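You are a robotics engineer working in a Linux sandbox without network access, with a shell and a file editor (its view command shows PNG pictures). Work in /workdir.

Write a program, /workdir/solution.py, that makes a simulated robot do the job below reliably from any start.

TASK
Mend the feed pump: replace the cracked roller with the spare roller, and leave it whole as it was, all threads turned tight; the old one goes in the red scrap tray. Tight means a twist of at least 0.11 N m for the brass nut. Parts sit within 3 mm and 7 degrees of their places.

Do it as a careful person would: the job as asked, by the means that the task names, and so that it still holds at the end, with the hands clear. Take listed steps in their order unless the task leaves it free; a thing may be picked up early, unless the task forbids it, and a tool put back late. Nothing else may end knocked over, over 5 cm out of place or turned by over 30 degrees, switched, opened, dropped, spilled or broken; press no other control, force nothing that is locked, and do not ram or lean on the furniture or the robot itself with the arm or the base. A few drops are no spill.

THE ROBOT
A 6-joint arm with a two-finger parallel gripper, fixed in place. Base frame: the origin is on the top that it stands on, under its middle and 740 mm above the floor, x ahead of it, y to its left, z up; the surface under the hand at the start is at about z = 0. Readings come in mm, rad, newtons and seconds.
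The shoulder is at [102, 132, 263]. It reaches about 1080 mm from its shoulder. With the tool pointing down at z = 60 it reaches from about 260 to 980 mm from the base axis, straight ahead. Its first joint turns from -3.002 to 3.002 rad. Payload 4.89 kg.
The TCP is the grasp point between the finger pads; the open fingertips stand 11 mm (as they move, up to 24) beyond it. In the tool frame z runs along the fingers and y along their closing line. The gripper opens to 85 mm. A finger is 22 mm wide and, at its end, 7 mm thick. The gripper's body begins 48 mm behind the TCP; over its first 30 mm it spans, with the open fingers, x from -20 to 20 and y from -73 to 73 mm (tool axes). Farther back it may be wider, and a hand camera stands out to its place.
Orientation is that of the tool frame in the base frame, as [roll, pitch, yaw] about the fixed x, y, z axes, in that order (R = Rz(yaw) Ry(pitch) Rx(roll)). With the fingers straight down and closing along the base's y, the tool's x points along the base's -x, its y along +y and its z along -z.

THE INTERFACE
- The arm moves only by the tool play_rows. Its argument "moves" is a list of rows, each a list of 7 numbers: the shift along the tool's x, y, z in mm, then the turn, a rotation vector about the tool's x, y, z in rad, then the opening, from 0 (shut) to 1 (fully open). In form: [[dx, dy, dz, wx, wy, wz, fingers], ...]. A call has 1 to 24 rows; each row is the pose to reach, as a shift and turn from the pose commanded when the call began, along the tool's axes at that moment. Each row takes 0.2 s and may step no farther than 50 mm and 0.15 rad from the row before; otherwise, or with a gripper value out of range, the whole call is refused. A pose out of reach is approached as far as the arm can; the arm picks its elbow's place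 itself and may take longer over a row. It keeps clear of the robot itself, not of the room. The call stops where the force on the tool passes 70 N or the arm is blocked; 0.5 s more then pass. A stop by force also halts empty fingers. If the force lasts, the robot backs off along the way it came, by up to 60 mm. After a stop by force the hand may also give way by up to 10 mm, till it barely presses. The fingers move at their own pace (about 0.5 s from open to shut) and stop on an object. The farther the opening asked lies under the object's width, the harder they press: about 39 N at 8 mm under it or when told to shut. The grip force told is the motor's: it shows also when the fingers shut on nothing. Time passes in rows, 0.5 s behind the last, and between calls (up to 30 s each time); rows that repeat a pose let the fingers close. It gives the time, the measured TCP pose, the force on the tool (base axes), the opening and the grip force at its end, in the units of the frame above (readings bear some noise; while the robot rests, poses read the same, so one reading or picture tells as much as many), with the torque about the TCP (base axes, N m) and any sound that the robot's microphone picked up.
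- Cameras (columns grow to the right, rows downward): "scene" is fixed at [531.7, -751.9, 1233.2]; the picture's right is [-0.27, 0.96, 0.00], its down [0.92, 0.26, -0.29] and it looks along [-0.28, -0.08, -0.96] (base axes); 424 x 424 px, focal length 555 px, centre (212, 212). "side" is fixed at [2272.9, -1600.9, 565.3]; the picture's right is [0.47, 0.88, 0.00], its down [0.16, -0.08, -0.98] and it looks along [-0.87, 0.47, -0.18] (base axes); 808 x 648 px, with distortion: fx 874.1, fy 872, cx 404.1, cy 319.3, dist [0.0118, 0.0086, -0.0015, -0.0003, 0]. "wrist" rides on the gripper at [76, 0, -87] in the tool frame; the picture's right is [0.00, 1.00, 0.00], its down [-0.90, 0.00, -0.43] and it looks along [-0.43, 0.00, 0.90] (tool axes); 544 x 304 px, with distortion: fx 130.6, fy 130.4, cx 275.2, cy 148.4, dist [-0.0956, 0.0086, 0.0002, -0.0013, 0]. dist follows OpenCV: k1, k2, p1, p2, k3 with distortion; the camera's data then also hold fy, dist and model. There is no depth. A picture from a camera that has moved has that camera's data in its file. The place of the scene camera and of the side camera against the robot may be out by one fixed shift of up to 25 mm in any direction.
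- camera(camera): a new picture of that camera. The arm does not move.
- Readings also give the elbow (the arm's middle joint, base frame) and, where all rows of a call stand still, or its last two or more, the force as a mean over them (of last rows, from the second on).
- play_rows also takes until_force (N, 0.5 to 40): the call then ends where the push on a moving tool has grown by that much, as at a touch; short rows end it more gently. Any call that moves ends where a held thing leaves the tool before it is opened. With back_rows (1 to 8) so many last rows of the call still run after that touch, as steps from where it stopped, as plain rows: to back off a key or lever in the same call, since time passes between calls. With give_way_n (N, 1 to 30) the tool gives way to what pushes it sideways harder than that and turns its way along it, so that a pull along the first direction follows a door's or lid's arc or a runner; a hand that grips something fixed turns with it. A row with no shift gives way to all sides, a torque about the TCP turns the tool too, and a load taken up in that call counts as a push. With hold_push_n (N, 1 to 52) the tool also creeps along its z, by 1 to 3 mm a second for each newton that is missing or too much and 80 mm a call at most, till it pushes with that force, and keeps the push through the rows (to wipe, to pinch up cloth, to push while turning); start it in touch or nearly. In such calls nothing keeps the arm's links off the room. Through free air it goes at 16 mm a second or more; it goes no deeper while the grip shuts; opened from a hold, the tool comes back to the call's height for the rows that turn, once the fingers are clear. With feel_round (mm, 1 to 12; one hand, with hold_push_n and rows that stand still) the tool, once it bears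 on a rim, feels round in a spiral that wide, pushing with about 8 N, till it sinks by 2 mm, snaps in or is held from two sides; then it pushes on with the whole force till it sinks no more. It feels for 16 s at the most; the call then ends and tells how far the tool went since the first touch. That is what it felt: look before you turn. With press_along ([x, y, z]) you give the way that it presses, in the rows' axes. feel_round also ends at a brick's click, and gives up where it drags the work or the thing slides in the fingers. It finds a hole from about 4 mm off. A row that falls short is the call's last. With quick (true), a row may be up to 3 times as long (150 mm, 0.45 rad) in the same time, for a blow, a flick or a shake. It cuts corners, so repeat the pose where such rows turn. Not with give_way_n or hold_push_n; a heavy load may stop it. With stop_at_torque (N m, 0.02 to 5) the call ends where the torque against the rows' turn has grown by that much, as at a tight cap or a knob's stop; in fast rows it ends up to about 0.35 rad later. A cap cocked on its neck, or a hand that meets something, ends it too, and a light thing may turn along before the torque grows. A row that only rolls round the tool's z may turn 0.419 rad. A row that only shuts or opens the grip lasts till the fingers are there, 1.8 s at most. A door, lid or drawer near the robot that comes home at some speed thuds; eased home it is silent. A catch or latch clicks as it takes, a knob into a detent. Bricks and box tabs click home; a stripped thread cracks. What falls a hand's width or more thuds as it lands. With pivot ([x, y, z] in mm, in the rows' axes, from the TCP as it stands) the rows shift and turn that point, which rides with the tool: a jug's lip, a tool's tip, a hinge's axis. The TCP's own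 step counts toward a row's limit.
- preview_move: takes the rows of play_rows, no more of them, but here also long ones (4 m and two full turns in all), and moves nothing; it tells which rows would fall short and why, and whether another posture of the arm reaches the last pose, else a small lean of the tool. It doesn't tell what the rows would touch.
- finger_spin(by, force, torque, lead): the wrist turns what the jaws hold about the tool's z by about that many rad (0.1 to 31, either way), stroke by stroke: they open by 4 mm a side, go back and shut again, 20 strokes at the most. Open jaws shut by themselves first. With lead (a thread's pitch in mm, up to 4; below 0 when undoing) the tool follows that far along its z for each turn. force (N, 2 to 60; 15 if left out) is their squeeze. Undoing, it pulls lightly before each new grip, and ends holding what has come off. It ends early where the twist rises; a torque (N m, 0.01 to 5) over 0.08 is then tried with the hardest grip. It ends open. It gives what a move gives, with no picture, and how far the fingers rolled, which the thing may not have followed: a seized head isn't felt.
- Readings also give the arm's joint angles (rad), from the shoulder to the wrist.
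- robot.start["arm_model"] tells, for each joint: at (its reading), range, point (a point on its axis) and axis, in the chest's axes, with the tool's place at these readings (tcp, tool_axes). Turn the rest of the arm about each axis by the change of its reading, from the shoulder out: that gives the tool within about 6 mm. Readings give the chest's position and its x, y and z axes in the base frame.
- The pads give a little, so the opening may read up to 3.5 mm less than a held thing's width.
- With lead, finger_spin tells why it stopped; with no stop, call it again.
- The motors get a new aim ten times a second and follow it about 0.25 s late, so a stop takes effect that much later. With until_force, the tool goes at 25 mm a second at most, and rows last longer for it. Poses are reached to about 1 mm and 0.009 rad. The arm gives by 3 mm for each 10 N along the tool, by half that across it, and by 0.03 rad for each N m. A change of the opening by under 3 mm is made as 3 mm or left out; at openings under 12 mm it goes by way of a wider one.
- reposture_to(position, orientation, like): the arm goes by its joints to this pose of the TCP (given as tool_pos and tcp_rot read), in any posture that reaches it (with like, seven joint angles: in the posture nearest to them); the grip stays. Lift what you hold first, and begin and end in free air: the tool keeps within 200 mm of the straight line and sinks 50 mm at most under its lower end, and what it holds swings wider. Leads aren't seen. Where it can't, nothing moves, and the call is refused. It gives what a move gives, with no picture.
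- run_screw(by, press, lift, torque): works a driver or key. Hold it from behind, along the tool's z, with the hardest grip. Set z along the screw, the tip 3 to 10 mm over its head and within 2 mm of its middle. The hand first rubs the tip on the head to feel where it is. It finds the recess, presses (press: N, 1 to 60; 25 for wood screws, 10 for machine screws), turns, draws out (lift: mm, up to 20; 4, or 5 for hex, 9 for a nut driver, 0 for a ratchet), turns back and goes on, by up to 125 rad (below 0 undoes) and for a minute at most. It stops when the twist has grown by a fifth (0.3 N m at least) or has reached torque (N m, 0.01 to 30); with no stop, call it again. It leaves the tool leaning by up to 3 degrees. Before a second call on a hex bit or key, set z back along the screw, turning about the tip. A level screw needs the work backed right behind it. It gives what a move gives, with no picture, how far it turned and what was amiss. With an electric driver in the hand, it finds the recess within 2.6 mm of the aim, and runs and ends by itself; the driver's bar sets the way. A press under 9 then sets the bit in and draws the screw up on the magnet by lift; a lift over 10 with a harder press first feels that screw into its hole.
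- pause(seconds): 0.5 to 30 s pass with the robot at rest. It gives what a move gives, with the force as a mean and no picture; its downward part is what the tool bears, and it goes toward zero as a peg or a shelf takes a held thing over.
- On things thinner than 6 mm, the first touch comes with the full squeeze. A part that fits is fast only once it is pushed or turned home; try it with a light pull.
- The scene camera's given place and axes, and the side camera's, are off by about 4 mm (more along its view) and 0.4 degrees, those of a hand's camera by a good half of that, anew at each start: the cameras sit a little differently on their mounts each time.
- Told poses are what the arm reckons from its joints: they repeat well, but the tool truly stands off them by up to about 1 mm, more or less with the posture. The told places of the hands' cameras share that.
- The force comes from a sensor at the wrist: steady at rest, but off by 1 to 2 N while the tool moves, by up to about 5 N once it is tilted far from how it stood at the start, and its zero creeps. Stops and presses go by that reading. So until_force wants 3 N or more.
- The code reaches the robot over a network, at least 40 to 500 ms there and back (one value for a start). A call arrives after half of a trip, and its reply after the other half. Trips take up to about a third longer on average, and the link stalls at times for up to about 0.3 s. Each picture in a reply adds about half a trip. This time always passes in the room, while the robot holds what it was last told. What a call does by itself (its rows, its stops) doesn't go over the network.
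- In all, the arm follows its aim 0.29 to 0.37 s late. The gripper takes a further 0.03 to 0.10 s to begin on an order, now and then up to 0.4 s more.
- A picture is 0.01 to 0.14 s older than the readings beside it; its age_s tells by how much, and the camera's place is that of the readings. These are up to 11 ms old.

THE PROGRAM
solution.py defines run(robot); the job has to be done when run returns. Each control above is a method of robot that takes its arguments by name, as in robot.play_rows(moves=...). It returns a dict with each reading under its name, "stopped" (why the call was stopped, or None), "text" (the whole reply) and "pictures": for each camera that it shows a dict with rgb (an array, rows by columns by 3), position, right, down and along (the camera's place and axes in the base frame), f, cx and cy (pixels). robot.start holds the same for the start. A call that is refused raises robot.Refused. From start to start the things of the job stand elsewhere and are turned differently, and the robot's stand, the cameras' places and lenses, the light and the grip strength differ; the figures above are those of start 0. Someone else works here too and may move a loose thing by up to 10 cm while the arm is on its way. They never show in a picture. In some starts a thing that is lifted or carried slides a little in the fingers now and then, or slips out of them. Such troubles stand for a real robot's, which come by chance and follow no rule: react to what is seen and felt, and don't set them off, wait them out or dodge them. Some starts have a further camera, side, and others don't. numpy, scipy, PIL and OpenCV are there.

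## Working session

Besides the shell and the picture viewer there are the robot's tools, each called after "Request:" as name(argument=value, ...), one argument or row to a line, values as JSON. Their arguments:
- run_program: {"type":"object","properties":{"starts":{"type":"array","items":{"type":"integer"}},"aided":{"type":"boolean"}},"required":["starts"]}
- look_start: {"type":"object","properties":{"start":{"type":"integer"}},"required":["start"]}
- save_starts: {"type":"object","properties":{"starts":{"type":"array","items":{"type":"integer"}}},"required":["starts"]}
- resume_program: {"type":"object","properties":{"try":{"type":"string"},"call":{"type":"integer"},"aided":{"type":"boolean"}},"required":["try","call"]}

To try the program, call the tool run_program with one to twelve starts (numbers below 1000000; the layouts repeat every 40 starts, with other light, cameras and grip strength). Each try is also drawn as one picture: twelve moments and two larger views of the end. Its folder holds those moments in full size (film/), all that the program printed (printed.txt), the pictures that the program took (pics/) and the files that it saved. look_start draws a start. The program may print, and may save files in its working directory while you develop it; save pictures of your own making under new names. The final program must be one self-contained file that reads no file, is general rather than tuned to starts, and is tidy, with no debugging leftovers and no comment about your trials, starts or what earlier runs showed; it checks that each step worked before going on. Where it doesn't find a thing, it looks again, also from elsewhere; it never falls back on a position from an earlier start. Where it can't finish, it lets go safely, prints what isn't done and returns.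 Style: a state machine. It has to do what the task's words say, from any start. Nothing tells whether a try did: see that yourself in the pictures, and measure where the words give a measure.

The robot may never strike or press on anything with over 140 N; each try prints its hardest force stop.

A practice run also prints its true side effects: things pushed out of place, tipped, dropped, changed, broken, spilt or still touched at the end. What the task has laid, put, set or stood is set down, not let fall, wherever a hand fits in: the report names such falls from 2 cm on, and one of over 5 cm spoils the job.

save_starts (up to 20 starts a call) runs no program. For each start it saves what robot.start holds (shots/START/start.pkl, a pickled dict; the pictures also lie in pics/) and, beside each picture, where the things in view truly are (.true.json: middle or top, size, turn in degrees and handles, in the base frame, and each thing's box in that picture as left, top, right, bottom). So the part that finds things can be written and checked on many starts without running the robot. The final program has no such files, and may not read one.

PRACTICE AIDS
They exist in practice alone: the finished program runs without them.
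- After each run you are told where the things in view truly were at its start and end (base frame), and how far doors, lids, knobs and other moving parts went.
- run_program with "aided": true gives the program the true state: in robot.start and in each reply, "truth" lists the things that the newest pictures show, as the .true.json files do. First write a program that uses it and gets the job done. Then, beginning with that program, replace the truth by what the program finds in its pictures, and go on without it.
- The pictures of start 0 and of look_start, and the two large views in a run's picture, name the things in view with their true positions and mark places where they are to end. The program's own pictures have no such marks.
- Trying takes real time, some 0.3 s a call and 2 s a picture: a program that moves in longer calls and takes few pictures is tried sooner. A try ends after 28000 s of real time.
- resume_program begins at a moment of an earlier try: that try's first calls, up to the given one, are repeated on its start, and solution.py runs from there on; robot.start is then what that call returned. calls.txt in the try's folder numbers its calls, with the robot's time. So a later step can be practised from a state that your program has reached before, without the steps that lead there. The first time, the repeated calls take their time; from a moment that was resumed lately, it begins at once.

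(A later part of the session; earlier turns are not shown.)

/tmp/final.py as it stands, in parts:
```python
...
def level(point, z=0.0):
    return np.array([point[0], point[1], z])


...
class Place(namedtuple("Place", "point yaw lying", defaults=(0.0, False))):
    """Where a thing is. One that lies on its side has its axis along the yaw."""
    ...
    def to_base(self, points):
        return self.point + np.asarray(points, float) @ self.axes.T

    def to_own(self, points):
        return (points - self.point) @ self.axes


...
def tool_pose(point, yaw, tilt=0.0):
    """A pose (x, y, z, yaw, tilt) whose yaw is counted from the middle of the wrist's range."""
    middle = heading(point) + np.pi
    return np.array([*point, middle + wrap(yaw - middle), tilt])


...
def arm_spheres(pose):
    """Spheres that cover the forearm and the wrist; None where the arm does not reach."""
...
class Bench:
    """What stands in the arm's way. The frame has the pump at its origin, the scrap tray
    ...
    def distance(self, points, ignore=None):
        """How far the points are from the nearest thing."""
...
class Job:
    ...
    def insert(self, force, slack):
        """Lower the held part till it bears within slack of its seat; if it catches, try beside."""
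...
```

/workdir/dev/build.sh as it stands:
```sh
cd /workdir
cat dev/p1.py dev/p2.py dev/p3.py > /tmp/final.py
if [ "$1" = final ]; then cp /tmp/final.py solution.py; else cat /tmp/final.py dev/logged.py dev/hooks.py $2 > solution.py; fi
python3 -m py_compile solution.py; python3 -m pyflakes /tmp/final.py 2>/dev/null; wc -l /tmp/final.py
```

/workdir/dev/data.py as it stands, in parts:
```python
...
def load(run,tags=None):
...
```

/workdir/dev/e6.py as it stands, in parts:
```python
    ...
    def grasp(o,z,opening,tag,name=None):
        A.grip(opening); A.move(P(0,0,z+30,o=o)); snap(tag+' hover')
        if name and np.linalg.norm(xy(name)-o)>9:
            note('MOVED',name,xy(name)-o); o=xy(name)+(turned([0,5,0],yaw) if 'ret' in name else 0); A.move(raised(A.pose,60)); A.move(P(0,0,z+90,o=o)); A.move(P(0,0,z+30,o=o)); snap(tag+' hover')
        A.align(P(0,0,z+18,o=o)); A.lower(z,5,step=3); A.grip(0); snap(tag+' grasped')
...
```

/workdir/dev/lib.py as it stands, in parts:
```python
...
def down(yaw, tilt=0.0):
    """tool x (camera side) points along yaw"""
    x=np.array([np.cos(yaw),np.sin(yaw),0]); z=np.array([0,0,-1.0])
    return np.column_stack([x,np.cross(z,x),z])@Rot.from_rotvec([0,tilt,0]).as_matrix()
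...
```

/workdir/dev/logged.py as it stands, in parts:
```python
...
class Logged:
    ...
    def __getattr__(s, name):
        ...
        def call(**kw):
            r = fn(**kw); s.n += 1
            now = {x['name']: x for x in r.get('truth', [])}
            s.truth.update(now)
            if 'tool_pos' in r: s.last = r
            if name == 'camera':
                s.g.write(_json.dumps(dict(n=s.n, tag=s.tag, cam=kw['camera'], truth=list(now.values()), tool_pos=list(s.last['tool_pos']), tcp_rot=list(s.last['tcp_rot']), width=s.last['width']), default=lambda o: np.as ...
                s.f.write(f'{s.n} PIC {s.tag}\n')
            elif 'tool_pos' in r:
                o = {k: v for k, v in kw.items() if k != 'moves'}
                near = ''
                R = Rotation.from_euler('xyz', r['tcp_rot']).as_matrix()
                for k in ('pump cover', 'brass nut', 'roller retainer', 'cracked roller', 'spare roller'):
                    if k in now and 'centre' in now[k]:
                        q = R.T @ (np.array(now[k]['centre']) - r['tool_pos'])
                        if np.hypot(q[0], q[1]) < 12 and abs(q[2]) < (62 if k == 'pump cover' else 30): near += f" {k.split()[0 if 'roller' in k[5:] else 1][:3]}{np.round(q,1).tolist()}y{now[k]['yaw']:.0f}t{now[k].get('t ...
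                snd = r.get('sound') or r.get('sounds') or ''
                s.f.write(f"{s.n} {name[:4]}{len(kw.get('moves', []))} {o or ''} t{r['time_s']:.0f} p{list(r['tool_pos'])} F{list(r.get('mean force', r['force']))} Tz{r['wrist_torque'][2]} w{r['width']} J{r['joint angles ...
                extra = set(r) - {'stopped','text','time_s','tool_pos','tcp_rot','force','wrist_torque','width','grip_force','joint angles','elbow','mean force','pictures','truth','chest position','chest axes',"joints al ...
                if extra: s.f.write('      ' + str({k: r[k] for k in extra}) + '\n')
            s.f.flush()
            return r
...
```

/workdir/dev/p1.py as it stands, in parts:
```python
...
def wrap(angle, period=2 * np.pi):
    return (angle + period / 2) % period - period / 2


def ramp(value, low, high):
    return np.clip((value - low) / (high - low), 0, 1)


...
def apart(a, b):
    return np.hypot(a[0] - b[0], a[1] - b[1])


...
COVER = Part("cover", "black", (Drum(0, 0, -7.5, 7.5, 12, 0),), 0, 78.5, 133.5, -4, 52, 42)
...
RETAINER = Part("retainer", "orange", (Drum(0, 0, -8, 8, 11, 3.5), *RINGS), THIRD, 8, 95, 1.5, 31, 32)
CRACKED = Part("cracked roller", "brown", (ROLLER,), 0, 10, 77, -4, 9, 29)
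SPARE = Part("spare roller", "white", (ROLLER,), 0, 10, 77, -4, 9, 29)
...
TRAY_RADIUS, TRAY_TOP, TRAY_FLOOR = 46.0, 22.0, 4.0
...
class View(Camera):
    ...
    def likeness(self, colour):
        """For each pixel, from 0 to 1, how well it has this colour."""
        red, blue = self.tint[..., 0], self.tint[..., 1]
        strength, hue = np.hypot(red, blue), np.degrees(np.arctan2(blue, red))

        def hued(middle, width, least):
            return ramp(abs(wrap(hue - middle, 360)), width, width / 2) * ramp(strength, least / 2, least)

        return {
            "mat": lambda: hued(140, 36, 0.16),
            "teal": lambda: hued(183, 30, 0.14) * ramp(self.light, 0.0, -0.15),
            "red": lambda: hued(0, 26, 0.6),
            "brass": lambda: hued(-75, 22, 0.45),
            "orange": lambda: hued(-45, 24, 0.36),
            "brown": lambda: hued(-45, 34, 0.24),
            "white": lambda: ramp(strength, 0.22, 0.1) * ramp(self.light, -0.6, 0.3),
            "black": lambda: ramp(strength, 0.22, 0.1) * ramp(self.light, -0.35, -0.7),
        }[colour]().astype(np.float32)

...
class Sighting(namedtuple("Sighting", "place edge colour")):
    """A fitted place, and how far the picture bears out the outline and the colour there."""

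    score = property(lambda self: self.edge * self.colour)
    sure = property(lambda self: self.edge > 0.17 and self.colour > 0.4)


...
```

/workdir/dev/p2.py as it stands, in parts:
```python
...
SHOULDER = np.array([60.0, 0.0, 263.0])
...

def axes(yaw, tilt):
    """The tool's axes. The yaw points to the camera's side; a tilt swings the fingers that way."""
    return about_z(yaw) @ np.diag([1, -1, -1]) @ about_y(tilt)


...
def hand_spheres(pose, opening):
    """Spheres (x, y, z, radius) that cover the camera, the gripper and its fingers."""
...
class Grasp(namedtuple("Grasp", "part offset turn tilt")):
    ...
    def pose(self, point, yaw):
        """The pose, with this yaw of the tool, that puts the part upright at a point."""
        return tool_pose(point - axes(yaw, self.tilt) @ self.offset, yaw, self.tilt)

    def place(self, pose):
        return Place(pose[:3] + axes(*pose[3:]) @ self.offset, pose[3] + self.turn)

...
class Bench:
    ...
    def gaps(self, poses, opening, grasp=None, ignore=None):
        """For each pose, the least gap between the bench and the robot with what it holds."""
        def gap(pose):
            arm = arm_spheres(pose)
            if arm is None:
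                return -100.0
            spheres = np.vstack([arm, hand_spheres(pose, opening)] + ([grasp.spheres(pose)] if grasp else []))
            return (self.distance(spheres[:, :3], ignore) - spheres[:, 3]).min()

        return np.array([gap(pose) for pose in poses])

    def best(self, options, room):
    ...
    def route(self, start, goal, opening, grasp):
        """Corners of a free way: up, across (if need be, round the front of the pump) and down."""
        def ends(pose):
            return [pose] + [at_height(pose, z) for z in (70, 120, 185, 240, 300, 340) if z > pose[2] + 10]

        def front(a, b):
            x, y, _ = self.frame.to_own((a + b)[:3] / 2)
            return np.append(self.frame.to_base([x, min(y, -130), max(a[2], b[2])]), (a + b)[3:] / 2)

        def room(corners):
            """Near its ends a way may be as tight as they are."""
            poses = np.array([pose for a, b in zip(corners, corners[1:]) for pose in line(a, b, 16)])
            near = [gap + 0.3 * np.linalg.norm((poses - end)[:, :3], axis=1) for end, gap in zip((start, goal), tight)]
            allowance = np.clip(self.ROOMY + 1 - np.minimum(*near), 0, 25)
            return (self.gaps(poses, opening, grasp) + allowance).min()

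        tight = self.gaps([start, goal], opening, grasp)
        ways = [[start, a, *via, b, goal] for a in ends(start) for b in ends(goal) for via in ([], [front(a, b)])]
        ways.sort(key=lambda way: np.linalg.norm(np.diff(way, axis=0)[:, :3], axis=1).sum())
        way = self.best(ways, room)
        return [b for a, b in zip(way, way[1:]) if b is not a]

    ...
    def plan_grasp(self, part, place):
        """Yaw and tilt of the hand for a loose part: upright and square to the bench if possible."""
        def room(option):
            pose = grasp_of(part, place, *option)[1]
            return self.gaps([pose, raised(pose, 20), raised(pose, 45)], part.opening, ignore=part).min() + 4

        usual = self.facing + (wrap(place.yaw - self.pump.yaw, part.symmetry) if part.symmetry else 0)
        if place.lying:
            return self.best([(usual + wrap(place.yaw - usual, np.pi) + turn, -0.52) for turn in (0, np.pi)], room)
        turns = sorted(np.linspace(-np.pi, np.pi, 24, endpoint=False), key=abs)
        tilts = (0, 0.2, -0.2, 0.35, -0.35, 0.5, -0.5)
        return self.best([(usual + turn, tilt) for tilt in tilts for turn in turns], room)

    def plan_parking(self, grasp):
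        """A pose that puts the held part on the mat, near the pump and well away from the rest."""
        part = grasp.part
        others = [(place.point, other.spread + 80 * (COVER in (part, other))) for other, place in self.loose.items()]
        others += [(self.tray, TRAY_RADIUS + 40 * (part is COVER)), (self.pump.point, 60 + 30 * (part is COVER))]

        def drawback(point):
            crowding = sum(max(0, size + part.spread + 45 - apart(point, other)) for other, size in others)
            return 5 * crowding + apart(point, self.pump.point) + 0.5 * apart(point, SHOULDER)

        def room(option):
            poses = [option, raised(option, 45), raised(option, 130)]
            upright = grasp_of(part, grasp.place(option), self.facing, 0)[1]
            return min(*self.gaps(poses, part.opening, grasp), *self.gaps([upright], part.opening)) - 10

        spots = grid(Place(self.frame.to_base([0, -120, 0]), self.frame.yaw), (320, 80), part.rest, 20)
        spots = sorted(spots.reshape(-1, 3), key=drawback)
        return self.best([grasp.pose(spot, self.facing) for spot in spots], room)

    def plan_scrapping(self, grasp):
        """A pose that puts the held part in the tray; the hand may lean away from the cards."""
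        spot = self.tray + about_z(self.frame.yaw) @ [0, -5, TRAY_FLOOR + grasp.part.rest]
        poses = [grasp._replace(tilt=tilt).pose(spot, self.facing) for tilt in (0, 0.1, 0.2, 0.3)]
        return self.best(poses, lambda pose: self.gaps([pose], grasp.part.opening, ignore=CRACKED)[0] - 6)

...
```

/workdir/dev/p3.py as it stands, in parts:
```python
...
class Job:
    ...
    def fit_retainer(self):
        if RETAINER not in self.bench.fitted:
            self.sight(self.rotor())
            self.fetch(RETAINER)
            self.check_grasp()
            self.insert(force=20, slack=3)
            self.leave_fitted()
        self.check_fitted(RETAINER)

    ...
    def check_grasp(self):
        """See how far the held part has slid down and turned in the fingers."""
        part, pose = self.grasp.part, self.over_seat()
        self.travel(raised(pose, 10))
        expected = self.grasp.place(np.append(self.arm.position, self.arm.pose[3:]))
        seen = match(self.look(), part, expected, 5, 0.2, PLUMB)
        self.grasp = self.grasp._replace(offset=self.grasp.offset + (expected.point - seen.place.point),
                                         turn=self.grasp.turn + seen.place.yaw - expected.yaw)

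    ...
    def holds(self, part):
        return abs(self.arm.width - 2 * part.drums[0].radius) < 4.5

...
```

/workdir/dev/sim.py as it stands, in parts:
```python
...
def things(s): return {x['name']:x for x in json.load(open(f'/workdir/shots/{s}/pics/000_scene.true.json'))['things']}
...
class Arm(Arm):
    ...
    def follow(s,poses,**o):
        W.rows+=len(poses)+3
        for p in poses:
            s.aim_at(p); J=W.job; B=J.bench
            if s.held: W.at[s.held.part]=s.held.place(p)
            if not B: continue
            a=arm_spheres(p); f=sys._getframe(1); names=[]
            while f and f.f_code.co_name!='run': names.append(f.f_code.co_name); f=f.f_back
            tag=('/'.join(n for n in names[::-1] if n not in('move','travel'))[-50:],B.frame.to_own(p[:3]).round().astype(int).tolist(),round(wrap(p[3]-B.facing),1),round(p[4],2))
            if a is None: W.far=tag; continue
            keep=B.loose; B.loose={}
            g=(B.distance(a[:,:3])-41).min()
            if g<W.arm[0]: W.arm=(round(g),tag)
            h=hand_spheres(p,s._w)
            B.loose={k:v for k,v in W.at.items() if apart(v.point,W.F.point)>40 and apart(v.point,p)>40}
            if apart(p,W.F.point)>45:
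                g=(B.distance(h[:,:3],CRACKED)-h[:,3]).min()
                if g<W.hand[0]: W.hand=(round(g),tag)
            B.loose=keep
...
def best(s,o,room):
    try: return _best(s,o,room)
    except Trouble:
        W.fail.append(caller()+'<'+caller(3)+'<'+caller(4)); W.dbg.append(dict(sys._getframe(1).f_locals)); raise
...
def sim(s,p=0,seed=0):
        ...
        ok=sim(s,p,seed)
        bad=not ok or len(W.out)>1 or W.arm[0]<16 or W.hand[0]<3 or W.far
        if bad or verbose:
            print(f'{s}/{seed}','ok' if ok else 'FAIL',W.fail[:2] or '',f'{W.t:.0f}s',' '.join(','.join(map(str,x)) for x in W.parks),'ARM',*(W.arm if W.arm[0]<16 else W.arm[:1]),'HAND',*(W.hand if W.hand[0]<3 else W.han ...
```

```bash
cd /workdir; cat > /tmp/m1.py <<'E'
import sys; sys.path.insert(0,'/workdir/dev')
from sim import *
for s in eval(sys.argv[1]):
    T=things(s); c=level(T['pump cover']['centre']); yaw=np.radians(T['pump cover']['yaw'])
    B=Bench(Place(c,yaw)); B.card_foot=62; B.tray=B.frame.to_base([270,-5,0])
    print(s,'arm gap at z=28, vertical; x:',*[f'{x:4d}' for x in range(-400,401,40)])
    for y in range(60,-241,-20):
        row=[]
        for x in range(-400,401,40):
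            a=arm_spheres(tool_pose(B.frame.to_base([x,y,28]),B.facing))
            a2=arm_spheres(tool_pose(B.frame.to_base([x,y,160]),B.facing))
            row.append('   .' if a is None or a2 is None else f'{int((B.distance(a[:,:3])-41).min()):4d}')
        print(f'{y:32d}',*row)
E
python3 /tmp/m1.py '[14,28]'
```

```text
14 arm gap at z=28, vertical; x: -400 -360 -320 -280 -240 -200 -160 -120  -80  -40    0   40   80  120  160  200  240  280  320  360  400
                              60  -32  -32  -32  -32  -31  -28  -24  -18  -22  -27  -33  -26  -26  -31  -31  -31  -31  -31  -31  -31  -31
                              40  -29  -27  -24  -20  -15  -11   -6   -4  -31  -36  -41  -36  -31  -31  -31  -31  -31  -31  -31  -31  -31
                              20  -12   -9   -5   -2    0    4    7    3  -21  -41  -41  -41  -31  -31  -31  -31  -31  -30  -29  -28  -26
                               0    0    3    5    8   11   14   18   15  -13  -41  -41  -41  -19  -19  -18  -17  -16  -14  -13  -11    .
                             -20    9   12   15   18   21   24   27   26  -10  -41  -41  -41  -10    0    0    1    2    4    2    .    .
                             -40   15   19   23   26   29   32   35   33   -3  -36  -41  -36   -3   12   13   13   10    7    .    .    .
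                             -60   18   23   27   31   35   38   41   39    7  -20  -33  -20    7   16   15   14    9    .    .    .    .
                             -80   15   23   28   33   37   41   44   39   20   -3  -13   -3   20   18   15   10    .    .    .    .    .
                            -100    .   17   25   31   36   40   43   43   24   14    7   14   19   15    9    .    .    .    .    .    .
                            -120    .    .    .   23   29   34   38   40   34   32   27   31   13    .    .    .    .    .    .    .    .
                            -140    .    .    .    .    .    .   25   28   28   26    .    .    .    .    .    .    .    .    .    .    .
                            -160    .    .    .    .    .    .    .    .    .    .    .    .    .    .    .    .    .    .    .    .    .
                            -180    .    .    .    .    .    .    .    .    .    .    .    .    .    .    .    .    .    .    .    .    .
                            -200    .    .    .    .    .    .    .    .    .    .    .    .    .    .    .    .    .    .    .    .    .
                            -220    .    .    .    .    .    .    .    .    .    .    .    .    .    .    .    .    .    .    .    .    .
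                            -240    .    .    .    .    .    .    .    .    .    .    .    .    .    .    .    .    .    .    .    .    .
28 arm gap at z=28, vertical; x: -400 -360 -320 -280 -240 -200 -160 -120  -80  -40    0   40   80  120  160  200  240  280  320  360  400
                              60  -32  -32  -32  -32  -32  -32  -32  -32  -32  -32  -33  -31  -31  -31  -30  -29  -28  -27  -26  -26  -26
                              40  -32  -32  -32  -32  -32  -32  -32  -32  -31  -36  -41  -36  -31  -31  -31  -31  -31  -31  -31  -31  -31
                              20  -25  -25  -24  -24  -23  -22  -20  -19  -21  -41  -41  -41  -30  -31  -31  -31  -31  -31  -31  -31  -23
                               0    .  -11   -7   -6   -5   -4   -2   -1  -13  -41  -41  -41  -31  -31  -31  -29  -24  -19  -19  -19  -19
                             -20    .    .    0    5    9   11   14   16  -10  -41  -41  -41  -28  -23  -18  -12   -6   -2    0    0  -19
                             -40    .    .    2   11   17   20   24   27   -3  -36  -41  -36   -9   -4    0    3    7   12   15   14  -19
                             -60    .    .    .   12   22   27   32   37    7  -20  -33  -20    7   10   12   15   19   23   27   14  -20
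                             -80    .    .    .    8   23   31   38   39   20   -3  -13   -3   17   21   24   28   31   34   37   14  -20
                            -100    .    .    .    .   18   32   41   43   24   14    7   14   24   30   34   37   40   43   46   14  -20
                            -120    .    .    .    .    .   26   39   47   34   27   27   32   34   39   42   45   48   51   48   14  -20
                            -140    .    .    .    .    .    .   32   40   33   30   34   38   42   45   48   51   53   55   49   14  -20
                            -160    .    .    .    .    .    .    .   29   27   30   36   41   45   49   52   54   56   58   49   14  -20
                            -180    .    .    .    .    .    .    .    .   17   26   34   40   45   49   52   55   56   57   49   14  -18
                            -200    .    .    .    .    .    .    .    .    .    .   25   34   41   45   49   51   53   53   52   21   -5
                            -220    .    .    .    .    .    .    .    .    .    .    .    .   29   35   40   42   43   43   41   33    .
                            -240    .    .    .    .    .    .    .    .    .    .    .    .    .    .    .    .    .    .    .    .    .
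```

```bash
cd /workdir; python3 - <<'E'
import json,numpy as np
exec(open('/tmp/final.py').read())
for s in range(0,40,4):
    T={x['name']:x for x in json.load(open(f'shots/{s}/pics/000_scene.true.json'))['things']}
    c=level(T['pump cover']['centre']); yaw=np.radians(T['pump cover']['yaw']); F=Place(c,yaw)
    t=T['red scrap tray inside']; print(s,{k:v for k,v in t.items() if k not in('name','box')},F.to_own(np.array(t.get('centre',t.get('top')),float)).round())
E
```

```text
0 {'top': [485.0, -765.0, 4.0], 'size': [90.0, 76.0], 'yaw': 0.0} [270.  -5.   4.]
4 {'top': [765.0, 435.0, 4.0], 'size': [90.0, 76.0], 'yaw': 90.0} [270.  -5.   4.]
8 {'top': [919.0, -163.0, 4.0], 'size': [90.0, 76.0], 'yaw': 45.0} [269.  -5.   4.]
12 {'top': [849.0, -233.0, 4.0], 'size': [90.0, 76.0], 'yaw': 45.0} [271.  -5.   4.]
16 {'top': [765.0, 435.0, 4.0], 'size': [90.0, 76.0], 'yaw': 90.0} [270.  -5.   4.]
20 {'top': [485.0, -765.0, 4.0], 'size': [90.0, 76.0], 'yaw': 0.0} [270.  -5.   4.]
24 {'top': [435.0, -765.0, 4.0], 'size': [90.0, 76.0], 'yaw': 0.0} [270.  -5.   4.]
28 {'top': [566.0, -445.0, 4.0], 'size': [90.0, 76.0], 'yaw': 45.0} [271.  -5.   4.]
32 {'top': [813.0, -269.0, 4.0], 'size': [90.0, 76.0], 'yaw': 45.0} [269.  -5.   4.]
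36 {'top': [435.0, -765.0, 4.0], 'size': [90.0, 76.0], 'yaw': 0.0} [270.  -5.   4.]
```

```bash
cd /workdir; python3 - <<'E'
import re
def sub(f,a,b,n=1):
    s=open(f).read(); assert s.count(a)>=1,(f,a); open(f,'w').write(s.replace(a,b) if n==0 else s.replace(a,b,n))
sub('dev/p1.py','hued(-45, 24, 0.36)','hued(-41, 28, 0.36)')
sub('dev/p1.py','ramp(self.light, -0.6, 0.3)','ramp(self.light, -0.9, 0.2)')
sub('dev/p1.py','self.colour > 0.4)','self.colour > 0.35)')
sub('dev/p2.py','261)','264)',0)
sub('dev/p2.py','''        """For each pose, the least gap between the bench and the robot with what it holds."""
        def gap(pose):
            arm = arm_spheres(pose)
            if arm is None:
                return -100.0
            spheres = np.vstack([arm, hand_spheres(pose, opening)] + ([grasp.spheres(pose)] if grasp else []))
            return (self.distance(spheres[:, :3], ignore) - spheres[:, 3]).min()
''','''        """For each pose, the least gap between the bench and the robot with what it holds.
        The arm's shape is known less well than the hand's, so its gaps count half."""
        def gap(pose):
            arm = arm_spheres(pose)
            if arm is None:
                return -100.0
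            spheres = np.vstack([arm, hand_spheres(pose, opening)] + ([grasp.spheres(pose)] if grasp else []))
            each = self.distance(spheres[:, :3], ignore) - spheres[:, 3]
            return min(each[:len(arm)].min() / 2, each[len(arm):].min())
''')
sub('dev/p2.py','''        def front(a, b):
            x, y, _ = self.frame.to_own((a + b)[:3] / 2)
            return np.append(self.frame.to_base([x, min(y, -130), max(a[2], b[2])]), (a + b)[3:] / 2)
''','''        def crossings(a, b):
            x, y, _ = self.frame.to_own((a + b)[:3] / 2)
            front = np.append(self.frame.to_base([x, min(y, -130), max(a[2], b[2])]), (a + b)[3:] / 2)
            over_pump = self.frame.to_base([0, -20, max(a[2], b[2], 200)])
            return [], [front], [np.append(over_pump, a[3:]), np.append(over_pump, b[3:])]
''')
sub('dev/p2.py','for via in ([], [front(a, b)])]','for via in crossings(a, b)]')
sub('dev/p2.py','''up, across (if need be, round the front of the pump) and down."""''','''up, across (straight, round the pump or over it) and down."""''')
sub('dev/p2.py','''        turns = sorted(np.linspace(-np.pi, np.pi, 24, endpoint=False), key=abs)
        tilts = (0, 0.2, -0.2, 0.35, -0.35, 0.5, -0.5)
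        return self.best([(usual + turn, tilt) for tilt in tilts for turn in turns], room)
''','''        options = [(usual + turn, side * tilt) for tilt in (0.2, 0.35, 0.5) for turn in TURNS for side in (1, -1)]
        return self.best([(usual + turn, 0) for turn in TURNS] + options, room)
''')
sub('dev/p2.py','''

def axes(yaw, tilt):''','''
TURNS = sorted(np.linspace(-np.pi, np.pi, 24, endpoint=False), key=abs)


def axes(yaw, tilt):''')
sub('dev/p2.py','''            return 5 * crowding + apart(point, self.pump.point) + 0.5 * apart(point, SHOULDER)
''','''            astray = abs(apart(point, self.pump.point) - 320 * (part is COVER))
            return 5 * crowding + astray + 0.5 * apart(point, SHOULDER)
''')
sub('dev/p2.py','''*self.gaps([upright], part.opening)) - 10
''','''*self.gaps([upright], part.opening))
''')
sub('dev/p2.py','''        return self.best([grasp.pose(spot, self.facing) for spot in spots], room)
''','''        turns = (0, 0.8, -0.8, 1.6, -1.6, 2.4, -2.4) if grasp.tilt else (0,)
        return self.best((grasp.pose(spot, self.facing + turn) for spot in spots for turn in turns), room)
''')
sub('dev/p2.py','[0, -5, TRAY_FLOOR','[-10, -14, TRAY_FLOOR')
sub('dev/p2.py','for tilt in (0, 0.1, 0.2, 0.3)]','for tilt in np.arange(0, 0.36, 0.05)]')
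sub('dev/p2.py','ignore=CRACKED)[0] - 6)','ignore=CRACKED)[0])')
sub('dev/p3.py','''        """See how far the held part has slid down and turned in the fingers."""''','''        """See how far the held part has turned in the fingers."""''')
sub('dev/p3.py','''        self.grasp = self.grasp._replace(offset=self.grasp.offset + (expected.point - seen.place.point),
                                         turn=self.grasp.turn + seen.place.yaw - expected.yaw)''','''        self.grasp = self.grasp._replace(turn=self.grasp.turn + seen.place.yaw - expected.yaw)''')
sub('dev/p3.py','slack=3)','slack=4.2)')
sub('dev/sim.py',"round(wrap(p[3]-B.facing),1),round(p[4],2))","round(float(wrap(p[3]-B.facing)),1),round(float(p[4]),2))")
E
sh dev/build.sh; python3 dev/sim.py 'range(40)' 0 '[0]' v
```

```text
1178 /tmp/final.py
0/0 ok  1s cov,-320,-40 bra,-80,-120 ret,-140,-140 cra,260,-19 ARM 9 ('scrap_roller/set_down/lower', [260, -20, 34], 0.0, 0.05) HAND 14  
1/0 ok  1s cov,140,-120 bra,-140,-40 ret,-80,-120 cra,260,-19 ARM 24 HAND 12  
2/0 ok  1s cov,-320,-40 bra,-140,-40 ret,-80,-120 cra,260,-19 ARM 23 HAND 14  
3/0 ok  1s cov,-80,-180 bra,140,-60 ret,120,-140 cra,260,-19 ARM 24 HAND 13  
4/0 ok  1s cov,-320,-60 bra,140,-60 ret,80,-120 cra,260,-19 ARM 24 HAND 14  
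5/0 ok  1s cov,-320,-40 bra,-140,-40 ret,-140,-140 cra,260,-19 ARM 18 HAND 10  
6/0 ok  1s cov,140,-140 bra,-140,-40 ret,-80,-120 cra,260,-19 ARM 24 HAND 11  
7/0 ok  1s cov,-320,-40 bra,-140,-40 ret,-60,-140 cra,260,-19 ARM 18 HAND 13  
8/0 ok  2s cov,-320,-40 bra,-140,-40 ret,-80,-120 cra,260,-19 Gspa,0.0,0.35 spa,140,-60 ARM 15 ('scrap_roller/set_down/lower', [260, -20, 34], 0.0, 0.05) HAND 9  
9/0 ok  2s cov,-320,-40 bra,-120,-140 ret,-140,-40 cra,260,-19 Gspa,1.3,-0.2 spa,-180,-140 ARM 9 ('scrap_roller/set_down/lower', [260, -20, 34], 0.0, 0.05) HAND 10  
10/0 ok  1s cov,140,-140 bra,-80,-120 ret,-160,-160 cra,260,-19 ARM 24 HAND 14  
11/0 ok  1s cov,-320,-40 bra,-140,-40 ret,-140,-140 cra,260,-19 ARM 18 HAND 14  
12/0 ok  1s cov,-80,-160 bra,140,-60 ret,120,-140 cra,260,-19 ARM 24 HAND 13  
13/0 ok  1s cov,-320,-40 bra,-140,-40 ret,-140,-140 cra,260,-19 ARM 18 HAND 14  
14/0 ok  2s cov,-320,-40 bra,-80,-120 ret,-140,-40 cra,260,-19 Gspa,1.0,0.35 spa,-140,-120 ARM 18 HAND 13  
15/0 ok  1s cov,-320,-40 bra,140,-80 ret,-80,-120 cra,260,-19 ARM 24 HAND 14  
16/0 ok  1s cov,-320,-160 bra,-80,-120 ret,140,-60 cra,260,-19 ARM 24 HAND 14  
17/0 ok  2s cov,-320,-40 bra,-80,-120 ret,-140,-40 cra,260,-19 Gspa,0.8,0.35 spa,-140,-120 ARM 24 HAND 11  
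18/0 ok  1s cov,-320,-40 bra,-140,-40 ret,-140,-140 cra,260,-19 Gspa,-1.0,0 ARM 18 HAND 9  
19/0 ok  2s cov,-320,-40 bra,-80,-120 ret,-140,-40 cra,260,-19 Gspa,0.0,0.2 spa,-140,-120 ARM 24 HAND 12  
20/0 ok  2s cov,-320,-40 bra,-140,-40 ret,-80,-120 cra,260,-19 Gspa,0.0,0.35 spa,-160,-120 ARM 9 ('scrap_roller/set_down/lower', [260, -20, 34], 0.0, 0.05) HAND 13  
21/0 ok  1s cov,-320,-40 bra,-140,-40 ret,-140,-140 cra,260,-19 Gspa,-1.3,0 ARM 9 ('scrap_roller/set_down/lower', [260, -20, 34], 0.0, 0.05) HAND 10  
22/0 ok  2s cov,-320,-40 bra,-80,-120 ret,-140,-40 cra,260,-19 Gspa,0.0,0.2 spa,-140,-140 ARM 18 HAND 13  
23/0 ok  1s cov,-320,-160 bra,-140,-80 ret,140,-60 cra,260,-19 ARM 23 HAND 14  
24/0 ok  1s cov,-320,-40 bra,-140,-40 ret,-120,-120 cra,260,-19 ARM 18 HAND 12  
25/0 ok  1s cov,-320,-40 bra,-80,-120 ret,-140,-140 cra,260,-19 Gspa,1.3,0 ARM 18 HAND 10  
26/0 ok  1s cov,-320,-40 bra,-80,-120 ret,-140,-140 cra,260,-19 ARM 18 HAND 10  
27/0 ok  1s cov,-320,-40 bra,-80,-120 ret,-140,-140 cra,260,-19 Gspa,1.0,0 ARM 18 HAND 9  
28/0 ok  1s cov,240,-200 bra,60,-140 ret,-80,-120 cra,260,-19 Gspa,0.0,0.2 spa,-140,-40 ARM 24 HAND 14  
29/0 ok  1s cov,-320,-100 bra,140,-60 ret,-80,-120 cra,260,-19 ARM 24 HAND 14  
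30/0 ok  2s cov,-320,-40 bra,-80,-120 ret,-140,-40 cra,260,-19 Gspa,0.3,-0.35 spa,-140,-120 ARM 14 ('fit_roller/fetch/fetch/take/lower', [-63, -183, 32], 0.3, -0.35) HAND 14  
31/0 ok  1s cov,-320,-40 bra,80,-120 ret,140,-60 cra,260,-19 ARM 24 HAND 11  
32/0 ok  1s cov,140,-140 bra,-140,-80 ret,-80,-140 cra,260,-19 ARM 24 HAND 14  
33/0 ok  4s cov,-320,-40 bra,-80,-120 ret,-140,-40 cra,260,-19 Gspa,0.0,0.5 spa,-180,-100 ARM 18 HAND 12  
34/0 ok  1s cov,-320,-40 bra,-140,-40 ret,-60,-140 cra,260,-19 ARM 18 HAND 9  
35/0 ok  1s cov,-320,-40 bra,-140,-40 ret,-80,-120 cra,260,-19 Gspa,-0.5,0.35 spa,140,-60 ARM 15 ('scrap_roller/set_down/lower', [260, -20, 34], 0.0, 0.05) HAND 8  
36/0 ok  2s cov,-320,-40 bra,-80,-120 ret,-140,-40 cra,260,-19 Gspa,0.0,0.2 spa,-140,-140 ARM 18 HAND 10  
37/0 ok  1s cov,-320,-40 bra,-80,-120 ret,140,-60 cra,260,-19 ARM 24 HAND 14  
38/0 ok  1s cov,240,-200 bra,-140,-60 ret,-80,-120 cra,260,-19 Gspa,0.0,0.2 spa,60,-140 ARM 21 HAND 12  
39/0 ok  1s cov,-320,-40 bra,-140,-40 ret,-60,-140 cra,260,-19 ARM 18 HAND 14  
```

```bash
cd /workdir; sed -i 's/CRACKED = Part("cracked roller", "brown", (ROLLER,), 0, 10, 77, -4, 9, 29)/CRACKED = Part("cracked roller", "brown", (ROLLER,), 0, 10, 77, -1, 9, 29)/' dev/p1.py; sed -i 's/bad=not ok or len(W.out)>1 or W.arm\[0\]<16 or W.hand\[0\]<3/bad=not ok or len(W.out)>1 or W.arm[0]<6 or W.hand[0]<2/; s/W.arm if W.arm\[0\]<16/W.arm if W.arm[0]<6/' dev/sim.py; sh dev/build.sh; (python3 dev/sim.py 'range(40)' 0.5 '[1]' > /tmp/s1.txt &  python3 dev/sim.py 'range(40)' 0.5 '[2]' > /tmp/s2.txt; wait); cat /tmp/s1.txt /tmp/s2.txt | sed 's/cra,260,-19 //' | cut -c1-330
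```

```text
1178 /tmp/final.py
11/1 ok  4s cov,-320,-40 bra,-140,-40 ret,-140,-140 MOVED,spa,-74,-223 Gspa,0.0,-0.5 spa,-200,-100 MOVED,ret,-64,-203 Gret,0.3,-0.35 ret,-80,-120 Gret,-1.0,0 MOVED,bra,-127,25 Gbra,-0.5,0.2 bra,-80,-120 ARM -7 ('fit_roller/fetch/fetch/take/lower', [-74, -218, 32], 0.0, -0.5) HAND 11  
25/2 FAIL ['plan_grasp<pg<fetch', 'plan_grasp<pg<fetch'] 2s cov,-320,-40 bra,-80,-120 ret,-140,-140 Gspa,1.3,0 MOVED,ret,-150,-234 ARM 19 HAND 10  
30/2 FAIL ['plan_grasp<pg<fetch', 'plan_grasp<pg<fetch'] 1s cov,-320,-40 bra,-80,-120 ret,-140,-40 MOVED,spa,-147,-229 ARM 20 HAND 14 ('FAR', ('give_up', [-147, -149, 137], 0.0, 0.0)) 
```

```bash
cd /workdir; python3 - <<'E'
def sub(f,a,b):
    s=open(f).read(); assert s.count(a)==1,(f,a); open(f,'w').write(s.replace(a,b))
sub('dev/p2.py','other.spread + 80 * (COVER','other.spread + 40 * (COVER')
sub('dev/p2.py','astray + 0.5 * apart(point, SHOULDER)','astray + 1.5 * apart(point, SHOULDER)')
sub('dev/p2.py','abs(apart(point, self.pump.point) - 320 * (part is COVER))','abs(apart(point, self.pump.point) - 320 * (part is COVER))')
E
sh dev/build.sh; python3 dev/sim.py '[0,1,3,5,7,8,9,14,15,17,25,28,30,33,38,39]' 0 '[0]' v | sed 's/cra,260,-19 //' | cut -c1-130
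```

```text
1178 /tmp/final.py
0/0 ok  1s cov,-320,-40 bra,-80,-120 ret,-180,-140 ARM 11 HAND 14  
1/0 ok  1s cov,-320,-40 bra,-140,-40 ret,140,-60 ARM 24 HAND 14  
3/0 ok  1s cov,-320,-40 bra,-140,-40 ret,140,-60 Gspa,0.8,0 ARM 24 HAND 11  
5/0 ok  1s cov,-320,-40 bra,-140,-40 ret,-160,-120 ARM 20 HAND 10  
7/0 ok  1s cov,-320,-40 bra,-140,-40 ret,-60,-140 ARM 20 HAND 13  
8/0 ok  1s cov,-320,-40 bra,-140,-40 ret,-80,-120 Gspa,0.0,0.35 spa,-180,-100 ARM 17 HAND 9  
9/0 ok  1s cov,-320,-40 bra,-160,-40 ret,-160,-140 Gspa,1.3,0 ARM 11 HAND 10  
14/0 ok  2s cov,-320,-40 bra,-140,-40 ret,-80,-120 Gspa,1.0,0.35 spa,-180,-100 ARM 18 HAND 13  
15/0 ok  1s cov,-300,-40 bra,140,-80 ret,-140,-40 ARM 24 HAND 14  
17/0 ok  2s cov,-320,-40 bra,-140,-40 ret,-80,-120 Gspa,0.8,0.35 spa,-180,-100 ARM 24 HAND 11  
25/0 ok  1s cov,-320,-40 bra,-160,-40 ret,-80,-120 Gspa,1.3,0 ARM 19 HAND 10  
28/0 ok  1s cov,240,-200 bra,80,-120 ret,-80,-120 Gspa,0.0,0.2 spa,-140,-40 ARM 24 HAND 14  
30/0 ok  2s cov,-320,-40 bra,-140,-40 ret,-120,-120 Gspa,0.3,-0.35 spa,-180,-80 ARM 14 HAND 14  
33/0 ok  2s cov,-320,-40 bra,-140,-40 ret,-80,-120 Gspa,0.0,0.5 spa,-160,-100 ARM 20 HAND 14  
38/0 ok  2s cov,240,-200 bra,80,-120 ret,-140,-60 Gspa,0.0,0.2 spa,140,-100 ARM 21 HAND 12  
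39/0 ok  1s cov,-320,-40 bra,-140,-40 ret,-60,-140 ARM 20 HAND 14  
```

```bash
cd /workdir; python3 - <<'E'
def sub(f,a,b):
    s=open(f).read(); assert s.count(a)==1,(f,a); open(f,'w').write(s.replace(a,b))
sub('dev/logged.py',""" J{r['joint angles'][-1]}{near}""",""" J{r['joint angles'][-1]} T{np.arccos(min(1,-R[2,2])):.2f}{near}""")
E
cat >> dev/r.py <<'E'
    import json; last={}; push=[]
    for l in open(r+'/shots.jsonl'):
        d=json.loads(l)
        for x in d['truth']:
            if 'leaflet' in x['name']:
                k=x['name']
                if k in last and last[k][0]!=x['centre']:
                    dd=float(np.hypot(*(np.array(last[k][0])-x['centre'])[:2]))
                    if dd>0: push.append(f"{k[:4]}{last[k][1]}-{d['n']}:{dd:.0f}")
                last[k]=(x['centre'],d['n'])
    print('    ',open(r+'/printed.txt').read().strip().split('\n')[-1][:60],'calls',n,*push)
E
sh dev/build.sh
```

```text
1178 /tmp/final.py
```

Request:
run_program(
  starts=[8,14,28,30,33,20],
  aided=true,
)

```text
start 8: the program ran to its end; ended at 421 s after 239 calls; force stops 0; side effects: none; picture: runs/013_start8/film.png
truly, at the start (base frame, mm): spare roller middle [605.0, -413.0, 10.0], turned 40.0 degrees; pump roller middle [731.0, -328.0, 77.0], turned 45.0 degrees; pump roller middle [703.0, -356.0, 77.0], turned 45.0 degrees; roller retainer middle [729.0, -354.0, 95.0], turned 45.0 degrees; brass nut middle [725.0, -350.0, 110.0], turned 45.0 degrees; pump cover middle [725.0, -350.0, 98.0], turned 45.0 degrees; cracked roller middle [741.0, -366.0, 77.0], turned 45.0 degrees; red scrap tray inside top [919.0, -163.0, 4.0], turned 45.0 degrees; pump leaflet middle [382.0, -434.0, 133.0], turned 47.0 degrees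; air sparger middle [383.0, -204.0, 71.0], turned -135.0 degrees; oxygen probe middle [315.0, -271.0, 61.0], turned -135.0 degrees; temperature probe middle [281.0, -305.0, 61.0], turned -135.0 degrees; acidity probe middle [349.0, -237.0, 61.0], turned -135.0 degrees; harvest tube middle [332.0, -186.0, 63.0], turned -135.0 degrees; stirrer shaft middle [298.0, -220.0, 72.0], turned -135.0 degrees; exhaust condenser middle [264.0, -254.0, 54.0], turned -135.0 degrees
truly, at the end (base frame, mm): spare roller middle [609.0, -344.0, 10.0], turned -123.0 degrees; pump roller middle [731.0, -328.0, 77.0], turned 45.0 degrees; pump roller middle [703.0, -356.0, 77.0], turned 45.0 degrees; roller retainer middle [755.0, -495.0, 8.0], turned 46.0 degrees; brass nut middle [652.0, -477.0, 7.0], turned 130.0 degrees; pump cover middle [525.0, -605.0, 43.0], turned 45.0 degrees; cracked roller middle [923.0, -181.0, 14.0], turned 45.0 degrees; red scrap tray inside top [919.0, -163.0, 4.0], turned 45.0 degrees; scrap tray middle [919.0, -163.0, 11.0], turned 45.0 degrees; fermenter leaflet middle [703.0, -95.0, 133.0], turned -135.0 degrees; rotor leaflet middle [1001.0, 125.0, 133.0], turned 135.0 degrees; feed pump middle [729.0, -354.0, 57.0], turned 45.0 degrees; head plate middle [643.0, 156.0, 16.0], turned -135.0 degrees
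Could not fit the spare roller: the arm stopped on its way (stopped in row 5: the held thing left the tool; the commanded pose is now the measured one)
Could not free the hand and look round again: there is no room for the arm
Could not free the hand and look round again: there is no room for the arm
Could not free the hand and look round again: there is no room for the arm
Could not free the hand and look round again: there is no room for the arm
Not done: fit the spare roller; put the retainer back; screw the brass nut on tight; press the cover home; take the hand clear

start 14: the program ran to its end; ended at 667 s after 295 calls; force stops 0; side effects: none; picture: runs/013_start14/film.png
truly, at the start (base frame, mm): spare roller middle [345.0, -754.0, 10.0], turned -70.0 degrees; pump roller middle [185.0, -749.0, 77.0], turned 0.0 degrees; pump roller middle [145.0, -749.0, 77.0], turned 0.0 degrees; roller retainer middle [165.0, -766.0, 95.0], turned 0.0 degrees; brass nut middle [165.0, -760.0, 110.0], turned 0.0 degrees; pump cover middle [165.0, -760.0, 98.0], turned 0.0 degrees; cracked roller middle [165.0, -783.0, 77.0], turned 0.0 degrees; red scrap tray inside top [435.0, -765.0, 4.0], turned 0.0 degrees; pump leaflet middle [-131.0, -588.0, 133.0], turned -1.0 degrees; air sparger middle [26.0, -415.0, 71.0], turned 180.0 degrees; acidity probe middle [-21.0, -414.0, 61.0], turned 180.0 degrees; oxygen probe middle [-69.0, -414.0, 61.0], turned 180.0 degrees; harvest tube middle [3.0, -366.0, 63.0], turned -180.0 degrees; temperature probe middle [-117.0, -414.0, 61.0], turned 180.0 degrees; stirrer shaft middle [-45.0, -366.0, 72.0], turned -180.0 degrees; feed pump middle [165.0, -766.0, 57.0], turned 0.0 degrees
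truly, at the end (base frame, mm): spare roller middle [165.0, -783.0, 77.0], turned -38.0 degrees; pump roller middle [185.0, -749.0, 77.0], turned 0.0 degrees; pump roller middle [146.0, -749.0, 77.0], turned 0.0 degrees; roller retainer middle [165.0, -766.0, 95.0], turned 0.0 degrees; brass nut middle [165.0, -760.0, 110.0], turned 86.0 degrees; pump cover middle [165.0, -760.0, 98.0], turned 0.0 degrees; cracked roller middle [424.0, -778.0, 14.0], turned 0.0 degrees; red scrap tray inside top [435.0, -765.0, 4.0], turned 0.0 degrees; feed pump middle [165.0, -766.0, 57.0], turned 0.0 degrees; fermenter leaflet middle [330.0, -564.0, 133.0], turned 180.0 degrees; scrap tray middle [435.0, -765.0, 11.0], turned 0.0 degrees; pump leaflet middle [-131.0, -588.0, 133.0], turned -1.0 degrees
The pump is mended.

start 28: the program ran to its end; ended at 556 s after 305 calls; force stops 0; side effects: none; picture: runs/013_start28/film.png
truly, at the start (base frame, mm): spare roller middle [283.0, -752.0, 10.0], turned 88.0 degrees; pump roller middle [377.0, -611.0, 77.0], turned 45.0 degrees; pump roller middle [349.0, -639.0, 77.0], turned 45.0 degrees; roller retainer middle [375.0, -637.0, 95.0], turned 45.0 degrees; brass nut middle [371.0, -633.0, 110.0], turned 45.0 degrees; pump cover middle [371.0, -633.0, 98.0], turned 45.0 degrees; cracked roller middle [387.0, -649.0, 77.0], turned 45.0 degrees; red scrap tray inside top [566.0, -445.0, 4.0], turned 45.0 degrees; air sparger middle [29.0, -487.0, 71.0], turned -135.0 degrees; harvest tube middle [-22.0, -469.0, 63.0], turned -135.0 degrees; acidity probe middle [-5.0, -520.0, 61.0], turned -135.0 degrees; fermenter leaflet middle [349.0, -377.0, 133.0], turned -135.0 degrees; stirrer shaft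 middle [-56.0, -503.0, 72.0], turned -135.0 degrees; oxygen probe middle [-39.0, -554.0, 61.0], turned -135.0 degrees; pump leaflet middle [33.0, -704.0, 133.0], turned 46.0 degrees; temperature probe middle [-73.0, -588.0, 61.0], turned -135.0 degrees
truly, at the end (base frame, mm): spare roller middle [388.0, -649.0, 77.0], turned 88.0 degrees; pump roller middle [377.0, -611.0, 77.0], turned 45.0 degrees; pump roller middle [349.0, -639.0, 77.0], turned 45.0 degrees; roller retainer middle [376.0, -637.0, 95.0], turned 46.0 degrees; brass nut middle [371.0, -633.0, 110.0], turned 135.0 degrees; pump cover middle [725.0, -715.0, 51.0], turned 53.0 degrees; cracked roller middle [566.0, -461.0, 14.0], turned 46.0 degrees; red scrap tray inside top [566.0, -446.0, 4.0], turned 45.0 degrees; feed pump middle [376.0, -637.0, 57.0], turned 45.0 degrees; fermenter leaflet middle [349.0, -377.0, 133.0], turned -135.0 degrees; scrap tray middle [566.0, -446.0, 11.0], turned 45.0 degrees; pump leaflet middle [33.0, -704.0, 133.0], turned 46.0 degrees; air sparger middle [29.0, -487.0, 71.0], turned -135.0 degrees; acidity probe middle [-5.0, -520.0, 61.0], turned -135.0 degrees; harvest tube middle [-22.0, -469.0, 63.0], turned -135.0 degrees; oxygen probe middle [-39.0, -554.0, 61.0], turned -135.0 degrees
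Could not press the cover home: the arm stopped on its way (stopped in row 5: the held thing left the tool; the commanded pose is now the measured one)
Could not press the cover home: the cover is no longer where it was seen
Could not press the cover home: the cover is no longer where it was seen
Could not free the hand and look round again: there is no room for the arm
Could not press the cover home: the cover is no longer where it was seen
Not done: press the cover home; take the hand clear

start 30: the program ran to its end; ended at 533 s after 290 calls; force stops 0; side effects: none; picture: runs/013_start30/film.png
truly, at the start (base frame, mm): spare roller middle [103.0, -946.0, 10.0], turned -105.0 degrees; pump roller middle [185.0, -749.0, 77.0], turned 0.0 degrees; pump roller middle [145.0, -749.0, 77.0], turned 0.0 degrees; roller retainer middle [165.0, -766.0, 95.0], turned 0.0 degrees; brass nut middle [165.0, -760.0, 110.0], turned 0.0 degrees; pump cover middle [165.0, -760.0, 98.0], turned 0.0 degrees; cracked roller middle [165.0, -783.0, 77.0], turned 0.0 degrees; red scrap tray inside top [435.0, -765.0, 4.0], turned 0.0 degrees; fermenter vessel middle [155.0, -300.0, 68.0], turned 180.0 degrees; fermenter leaflet middle [330.0, -564.0, 133.0], turned 180.0 degrees; air sparger middle [26.0, -415.0, 71.0], turned 180.0 degrees; harvest tube middle [3.0, -366.0, 63.0], turned -180.0 degrees; impeller middle [215.0, -172.0, 9.0], turned 180.0 degrees; head plate middle [465.0, -345.0, 16.0], turned 180.0 degrees; thumb nut middle [397.0, -200.0, 8.0], turned 180.0 degrees; spacer sleeve middle [150.0, -165.0, 10.0], turned 180.0 degrees
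truly, at the end (base frame, mm): spare roller middle [166.0, -783.0, 77.0], turned 150.0 degrees; pump roller middle [185.0, -749.0, 77.0], turned 1.0 degrees; pump roller middle [146.0, -748.0, 77.0], turned 0.0 degrees; roller retainer middle [165.0, -766.0, 95.0], turned 0.0 degrees; brass nut middle [165.0, -760.0, 110.0], turned 86.0 degrees; pump cover middle [165.0, -760.0, 98.0], turned 1.0 degrees; cracked roller middle [425.0, -779.0, 14.0], turned 0.0 degrees; red scrap tray inside top [435.0, -765.0, 4.0], turned 0.0 degrees; feed pump middle [165.0, -766.0, 57.0], turned 0.0 degrees; fermenter leaflet middle [330.0, -564.0, 133.0], turned 180.0 degrees; scrap tray middle [435.0, -765.0, 11.0], turned 0.0 degrees; pump leaflet middle [-125.0, -558.0, 133.0], turned 0.0 degrees
The pump is mended.

start 33: the program ran to its end; ended at 587 s after 318 calls; force stops 0; side effects: none; picture: runs/013_start33/film.png
truly, at the start (base frame, mm): spare roller middle [313.0, -692.0, 10.0], turned 46.0 degrees; pump roller middle [185.0, -749.0, 77.0], turned 0.0 degrees; pump roller middle [145.0, -749.0, 77.0], turned 0.0 degrees; roller retainer middle [165.0, -766.0, 95.0], turned 0.0 degrees; brass nut middle [165.0, -760.0, 110.0], turned 0.0 degrees; pump cover middle [165.0, -760.0, 98.0], turned 0.0 degrees; cracked roller middle [165.0, -783.0, 77.0], turned 0.0 degrees; red scrap tray inside top [435.0, -765.0, 4.0], turned 0.0 degrees; pump leaflet middle [-109.0, -568.0, 133.0], turned -1.0 degrees
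truly, at the end (base frame, mm): spare roller middle [166.0, -783.0, 77.0], turned 137.0 degrees; pump roller middle [185.0, -749.0, 77.0], turned 0.0 degrees; pump roller middle [146.0, -748.0, 77.0], turned 0.0 degrees; roller retainer middle [166.0, -766.0, 95.0], turned 0.0 degrees; brass nut middle [165.0, -760.0, 110.0], turned 86.0 degrees; pump cover middle [165.0, -760.0, 98.0], turned 0.0 degrees; cracked roller middle [425.0, -778.0, 14.0], turned -13.0 degrees; red scrap tray inside top [435.0, -765.0, 4.0], turned 0.0 degrees; feed pump middle [165.0, -766.0, 57.0], turned 0.0 degrees; fermenter leaflet middle [330.0, -564.0, 133.0], turned 180.0 degrees; scrap tray middle [435.0, -765.0, 11.0], turned 0.0 degrees; pump leaflet middle [-109.0, -568.0, 133.0], turned -1.0 degrees
Could not put the cracked roller in the scrap tray: the cracked roller was lost (stopped in row 8: the held thing left the tool; the commanded pose is now the measured one)
The pump is mended.

start 20: the program ran to its end; ended at 550 s after 304 calls; force stops 0; side effects: none; picture: runs/013_start20/film.png
truly, at the start (base frame, mm): spare roller middle [388.0, -715.0, 10.0], turned 100.0 degrees; pump roller middle [235.0, -749.0, 77.0], turned 0.0 degrees; pump roller middle [195.0, -749.0, 77.0], turned 0.0 degrees; roller retainer middle [215.0, -766.0, 95.0], turned 0.0 degrees; brass nut middle [215.0, -760.0, 110.0], turned 0.0 degrees; pump cover middle [215.0, -760.0, 98.0], turned 0.0 degrees; cracked roller middle [215.0, -783.0, 77.0], turned 0.0 degrees; red scrap tray inside top [485.0, -765.0, 4.0], turned 0.0 degrees; fermenter leaflet middle [380.0, -564.0, 133.0], turned 180.0 degrees; air sparger middle [76.0, -415.0, 71.0], turned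 180.0 degrees; fermenter vessel middle [205.0, -300.0, 68.0], turned -180.0 degrees; harvest tube middle [53.0, -366.0, 63.0], turned -180.0 degrees; acidity probe middle [29.0, -414.0, 61.0], turned 180.0 degrees; stirrer shaft middle [5.0, -366.0, 72.0], turned -180.0 degrees; oxygen probe middle [-19.0, -414.0, 61.0], turned 180.0 degrees; head plate middle [515.0, -345.0, 16.0], turned 180.0 degrees
truly, at the end (base frame, mm): spare roller middle [215.0, -784.0, 77.0], turned 147.0 degrees; pump roller middle [235.0, -749.0, 77.0], turned 0.0 degrees; pump roller middle [195.0, -749.0, 77.0], turned 0.0 degrees; roller retainer middle [215.0, -767.0, 95.0], turned 0.0 degrees; brass nut middle [215.0, -760.0, 110.0], turned 81.0 degrees; pump cover middle [215.0, -760.0, 98.0], turned 1.0 degrees; cracked roller middle [474.0, -781.0, 14.0], turned -1.0 degrees; red scrap tray inside top [485.0, -765.0, 4.0], turned 0.0 degrees; feed pump middle [215.0, -766.0, 57.0], turned 0.0 degrees; fermenter leaflet middle [380.0, -564.0, 133.0], turned 180.0 degrees; scrap tray middle [485.0, -765.0, 11.0], turned 0.0 degrees; pump leaflet middle [-74.0, -555.0, 133.0], turned -1.0 degrees
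The pump is mended.
```

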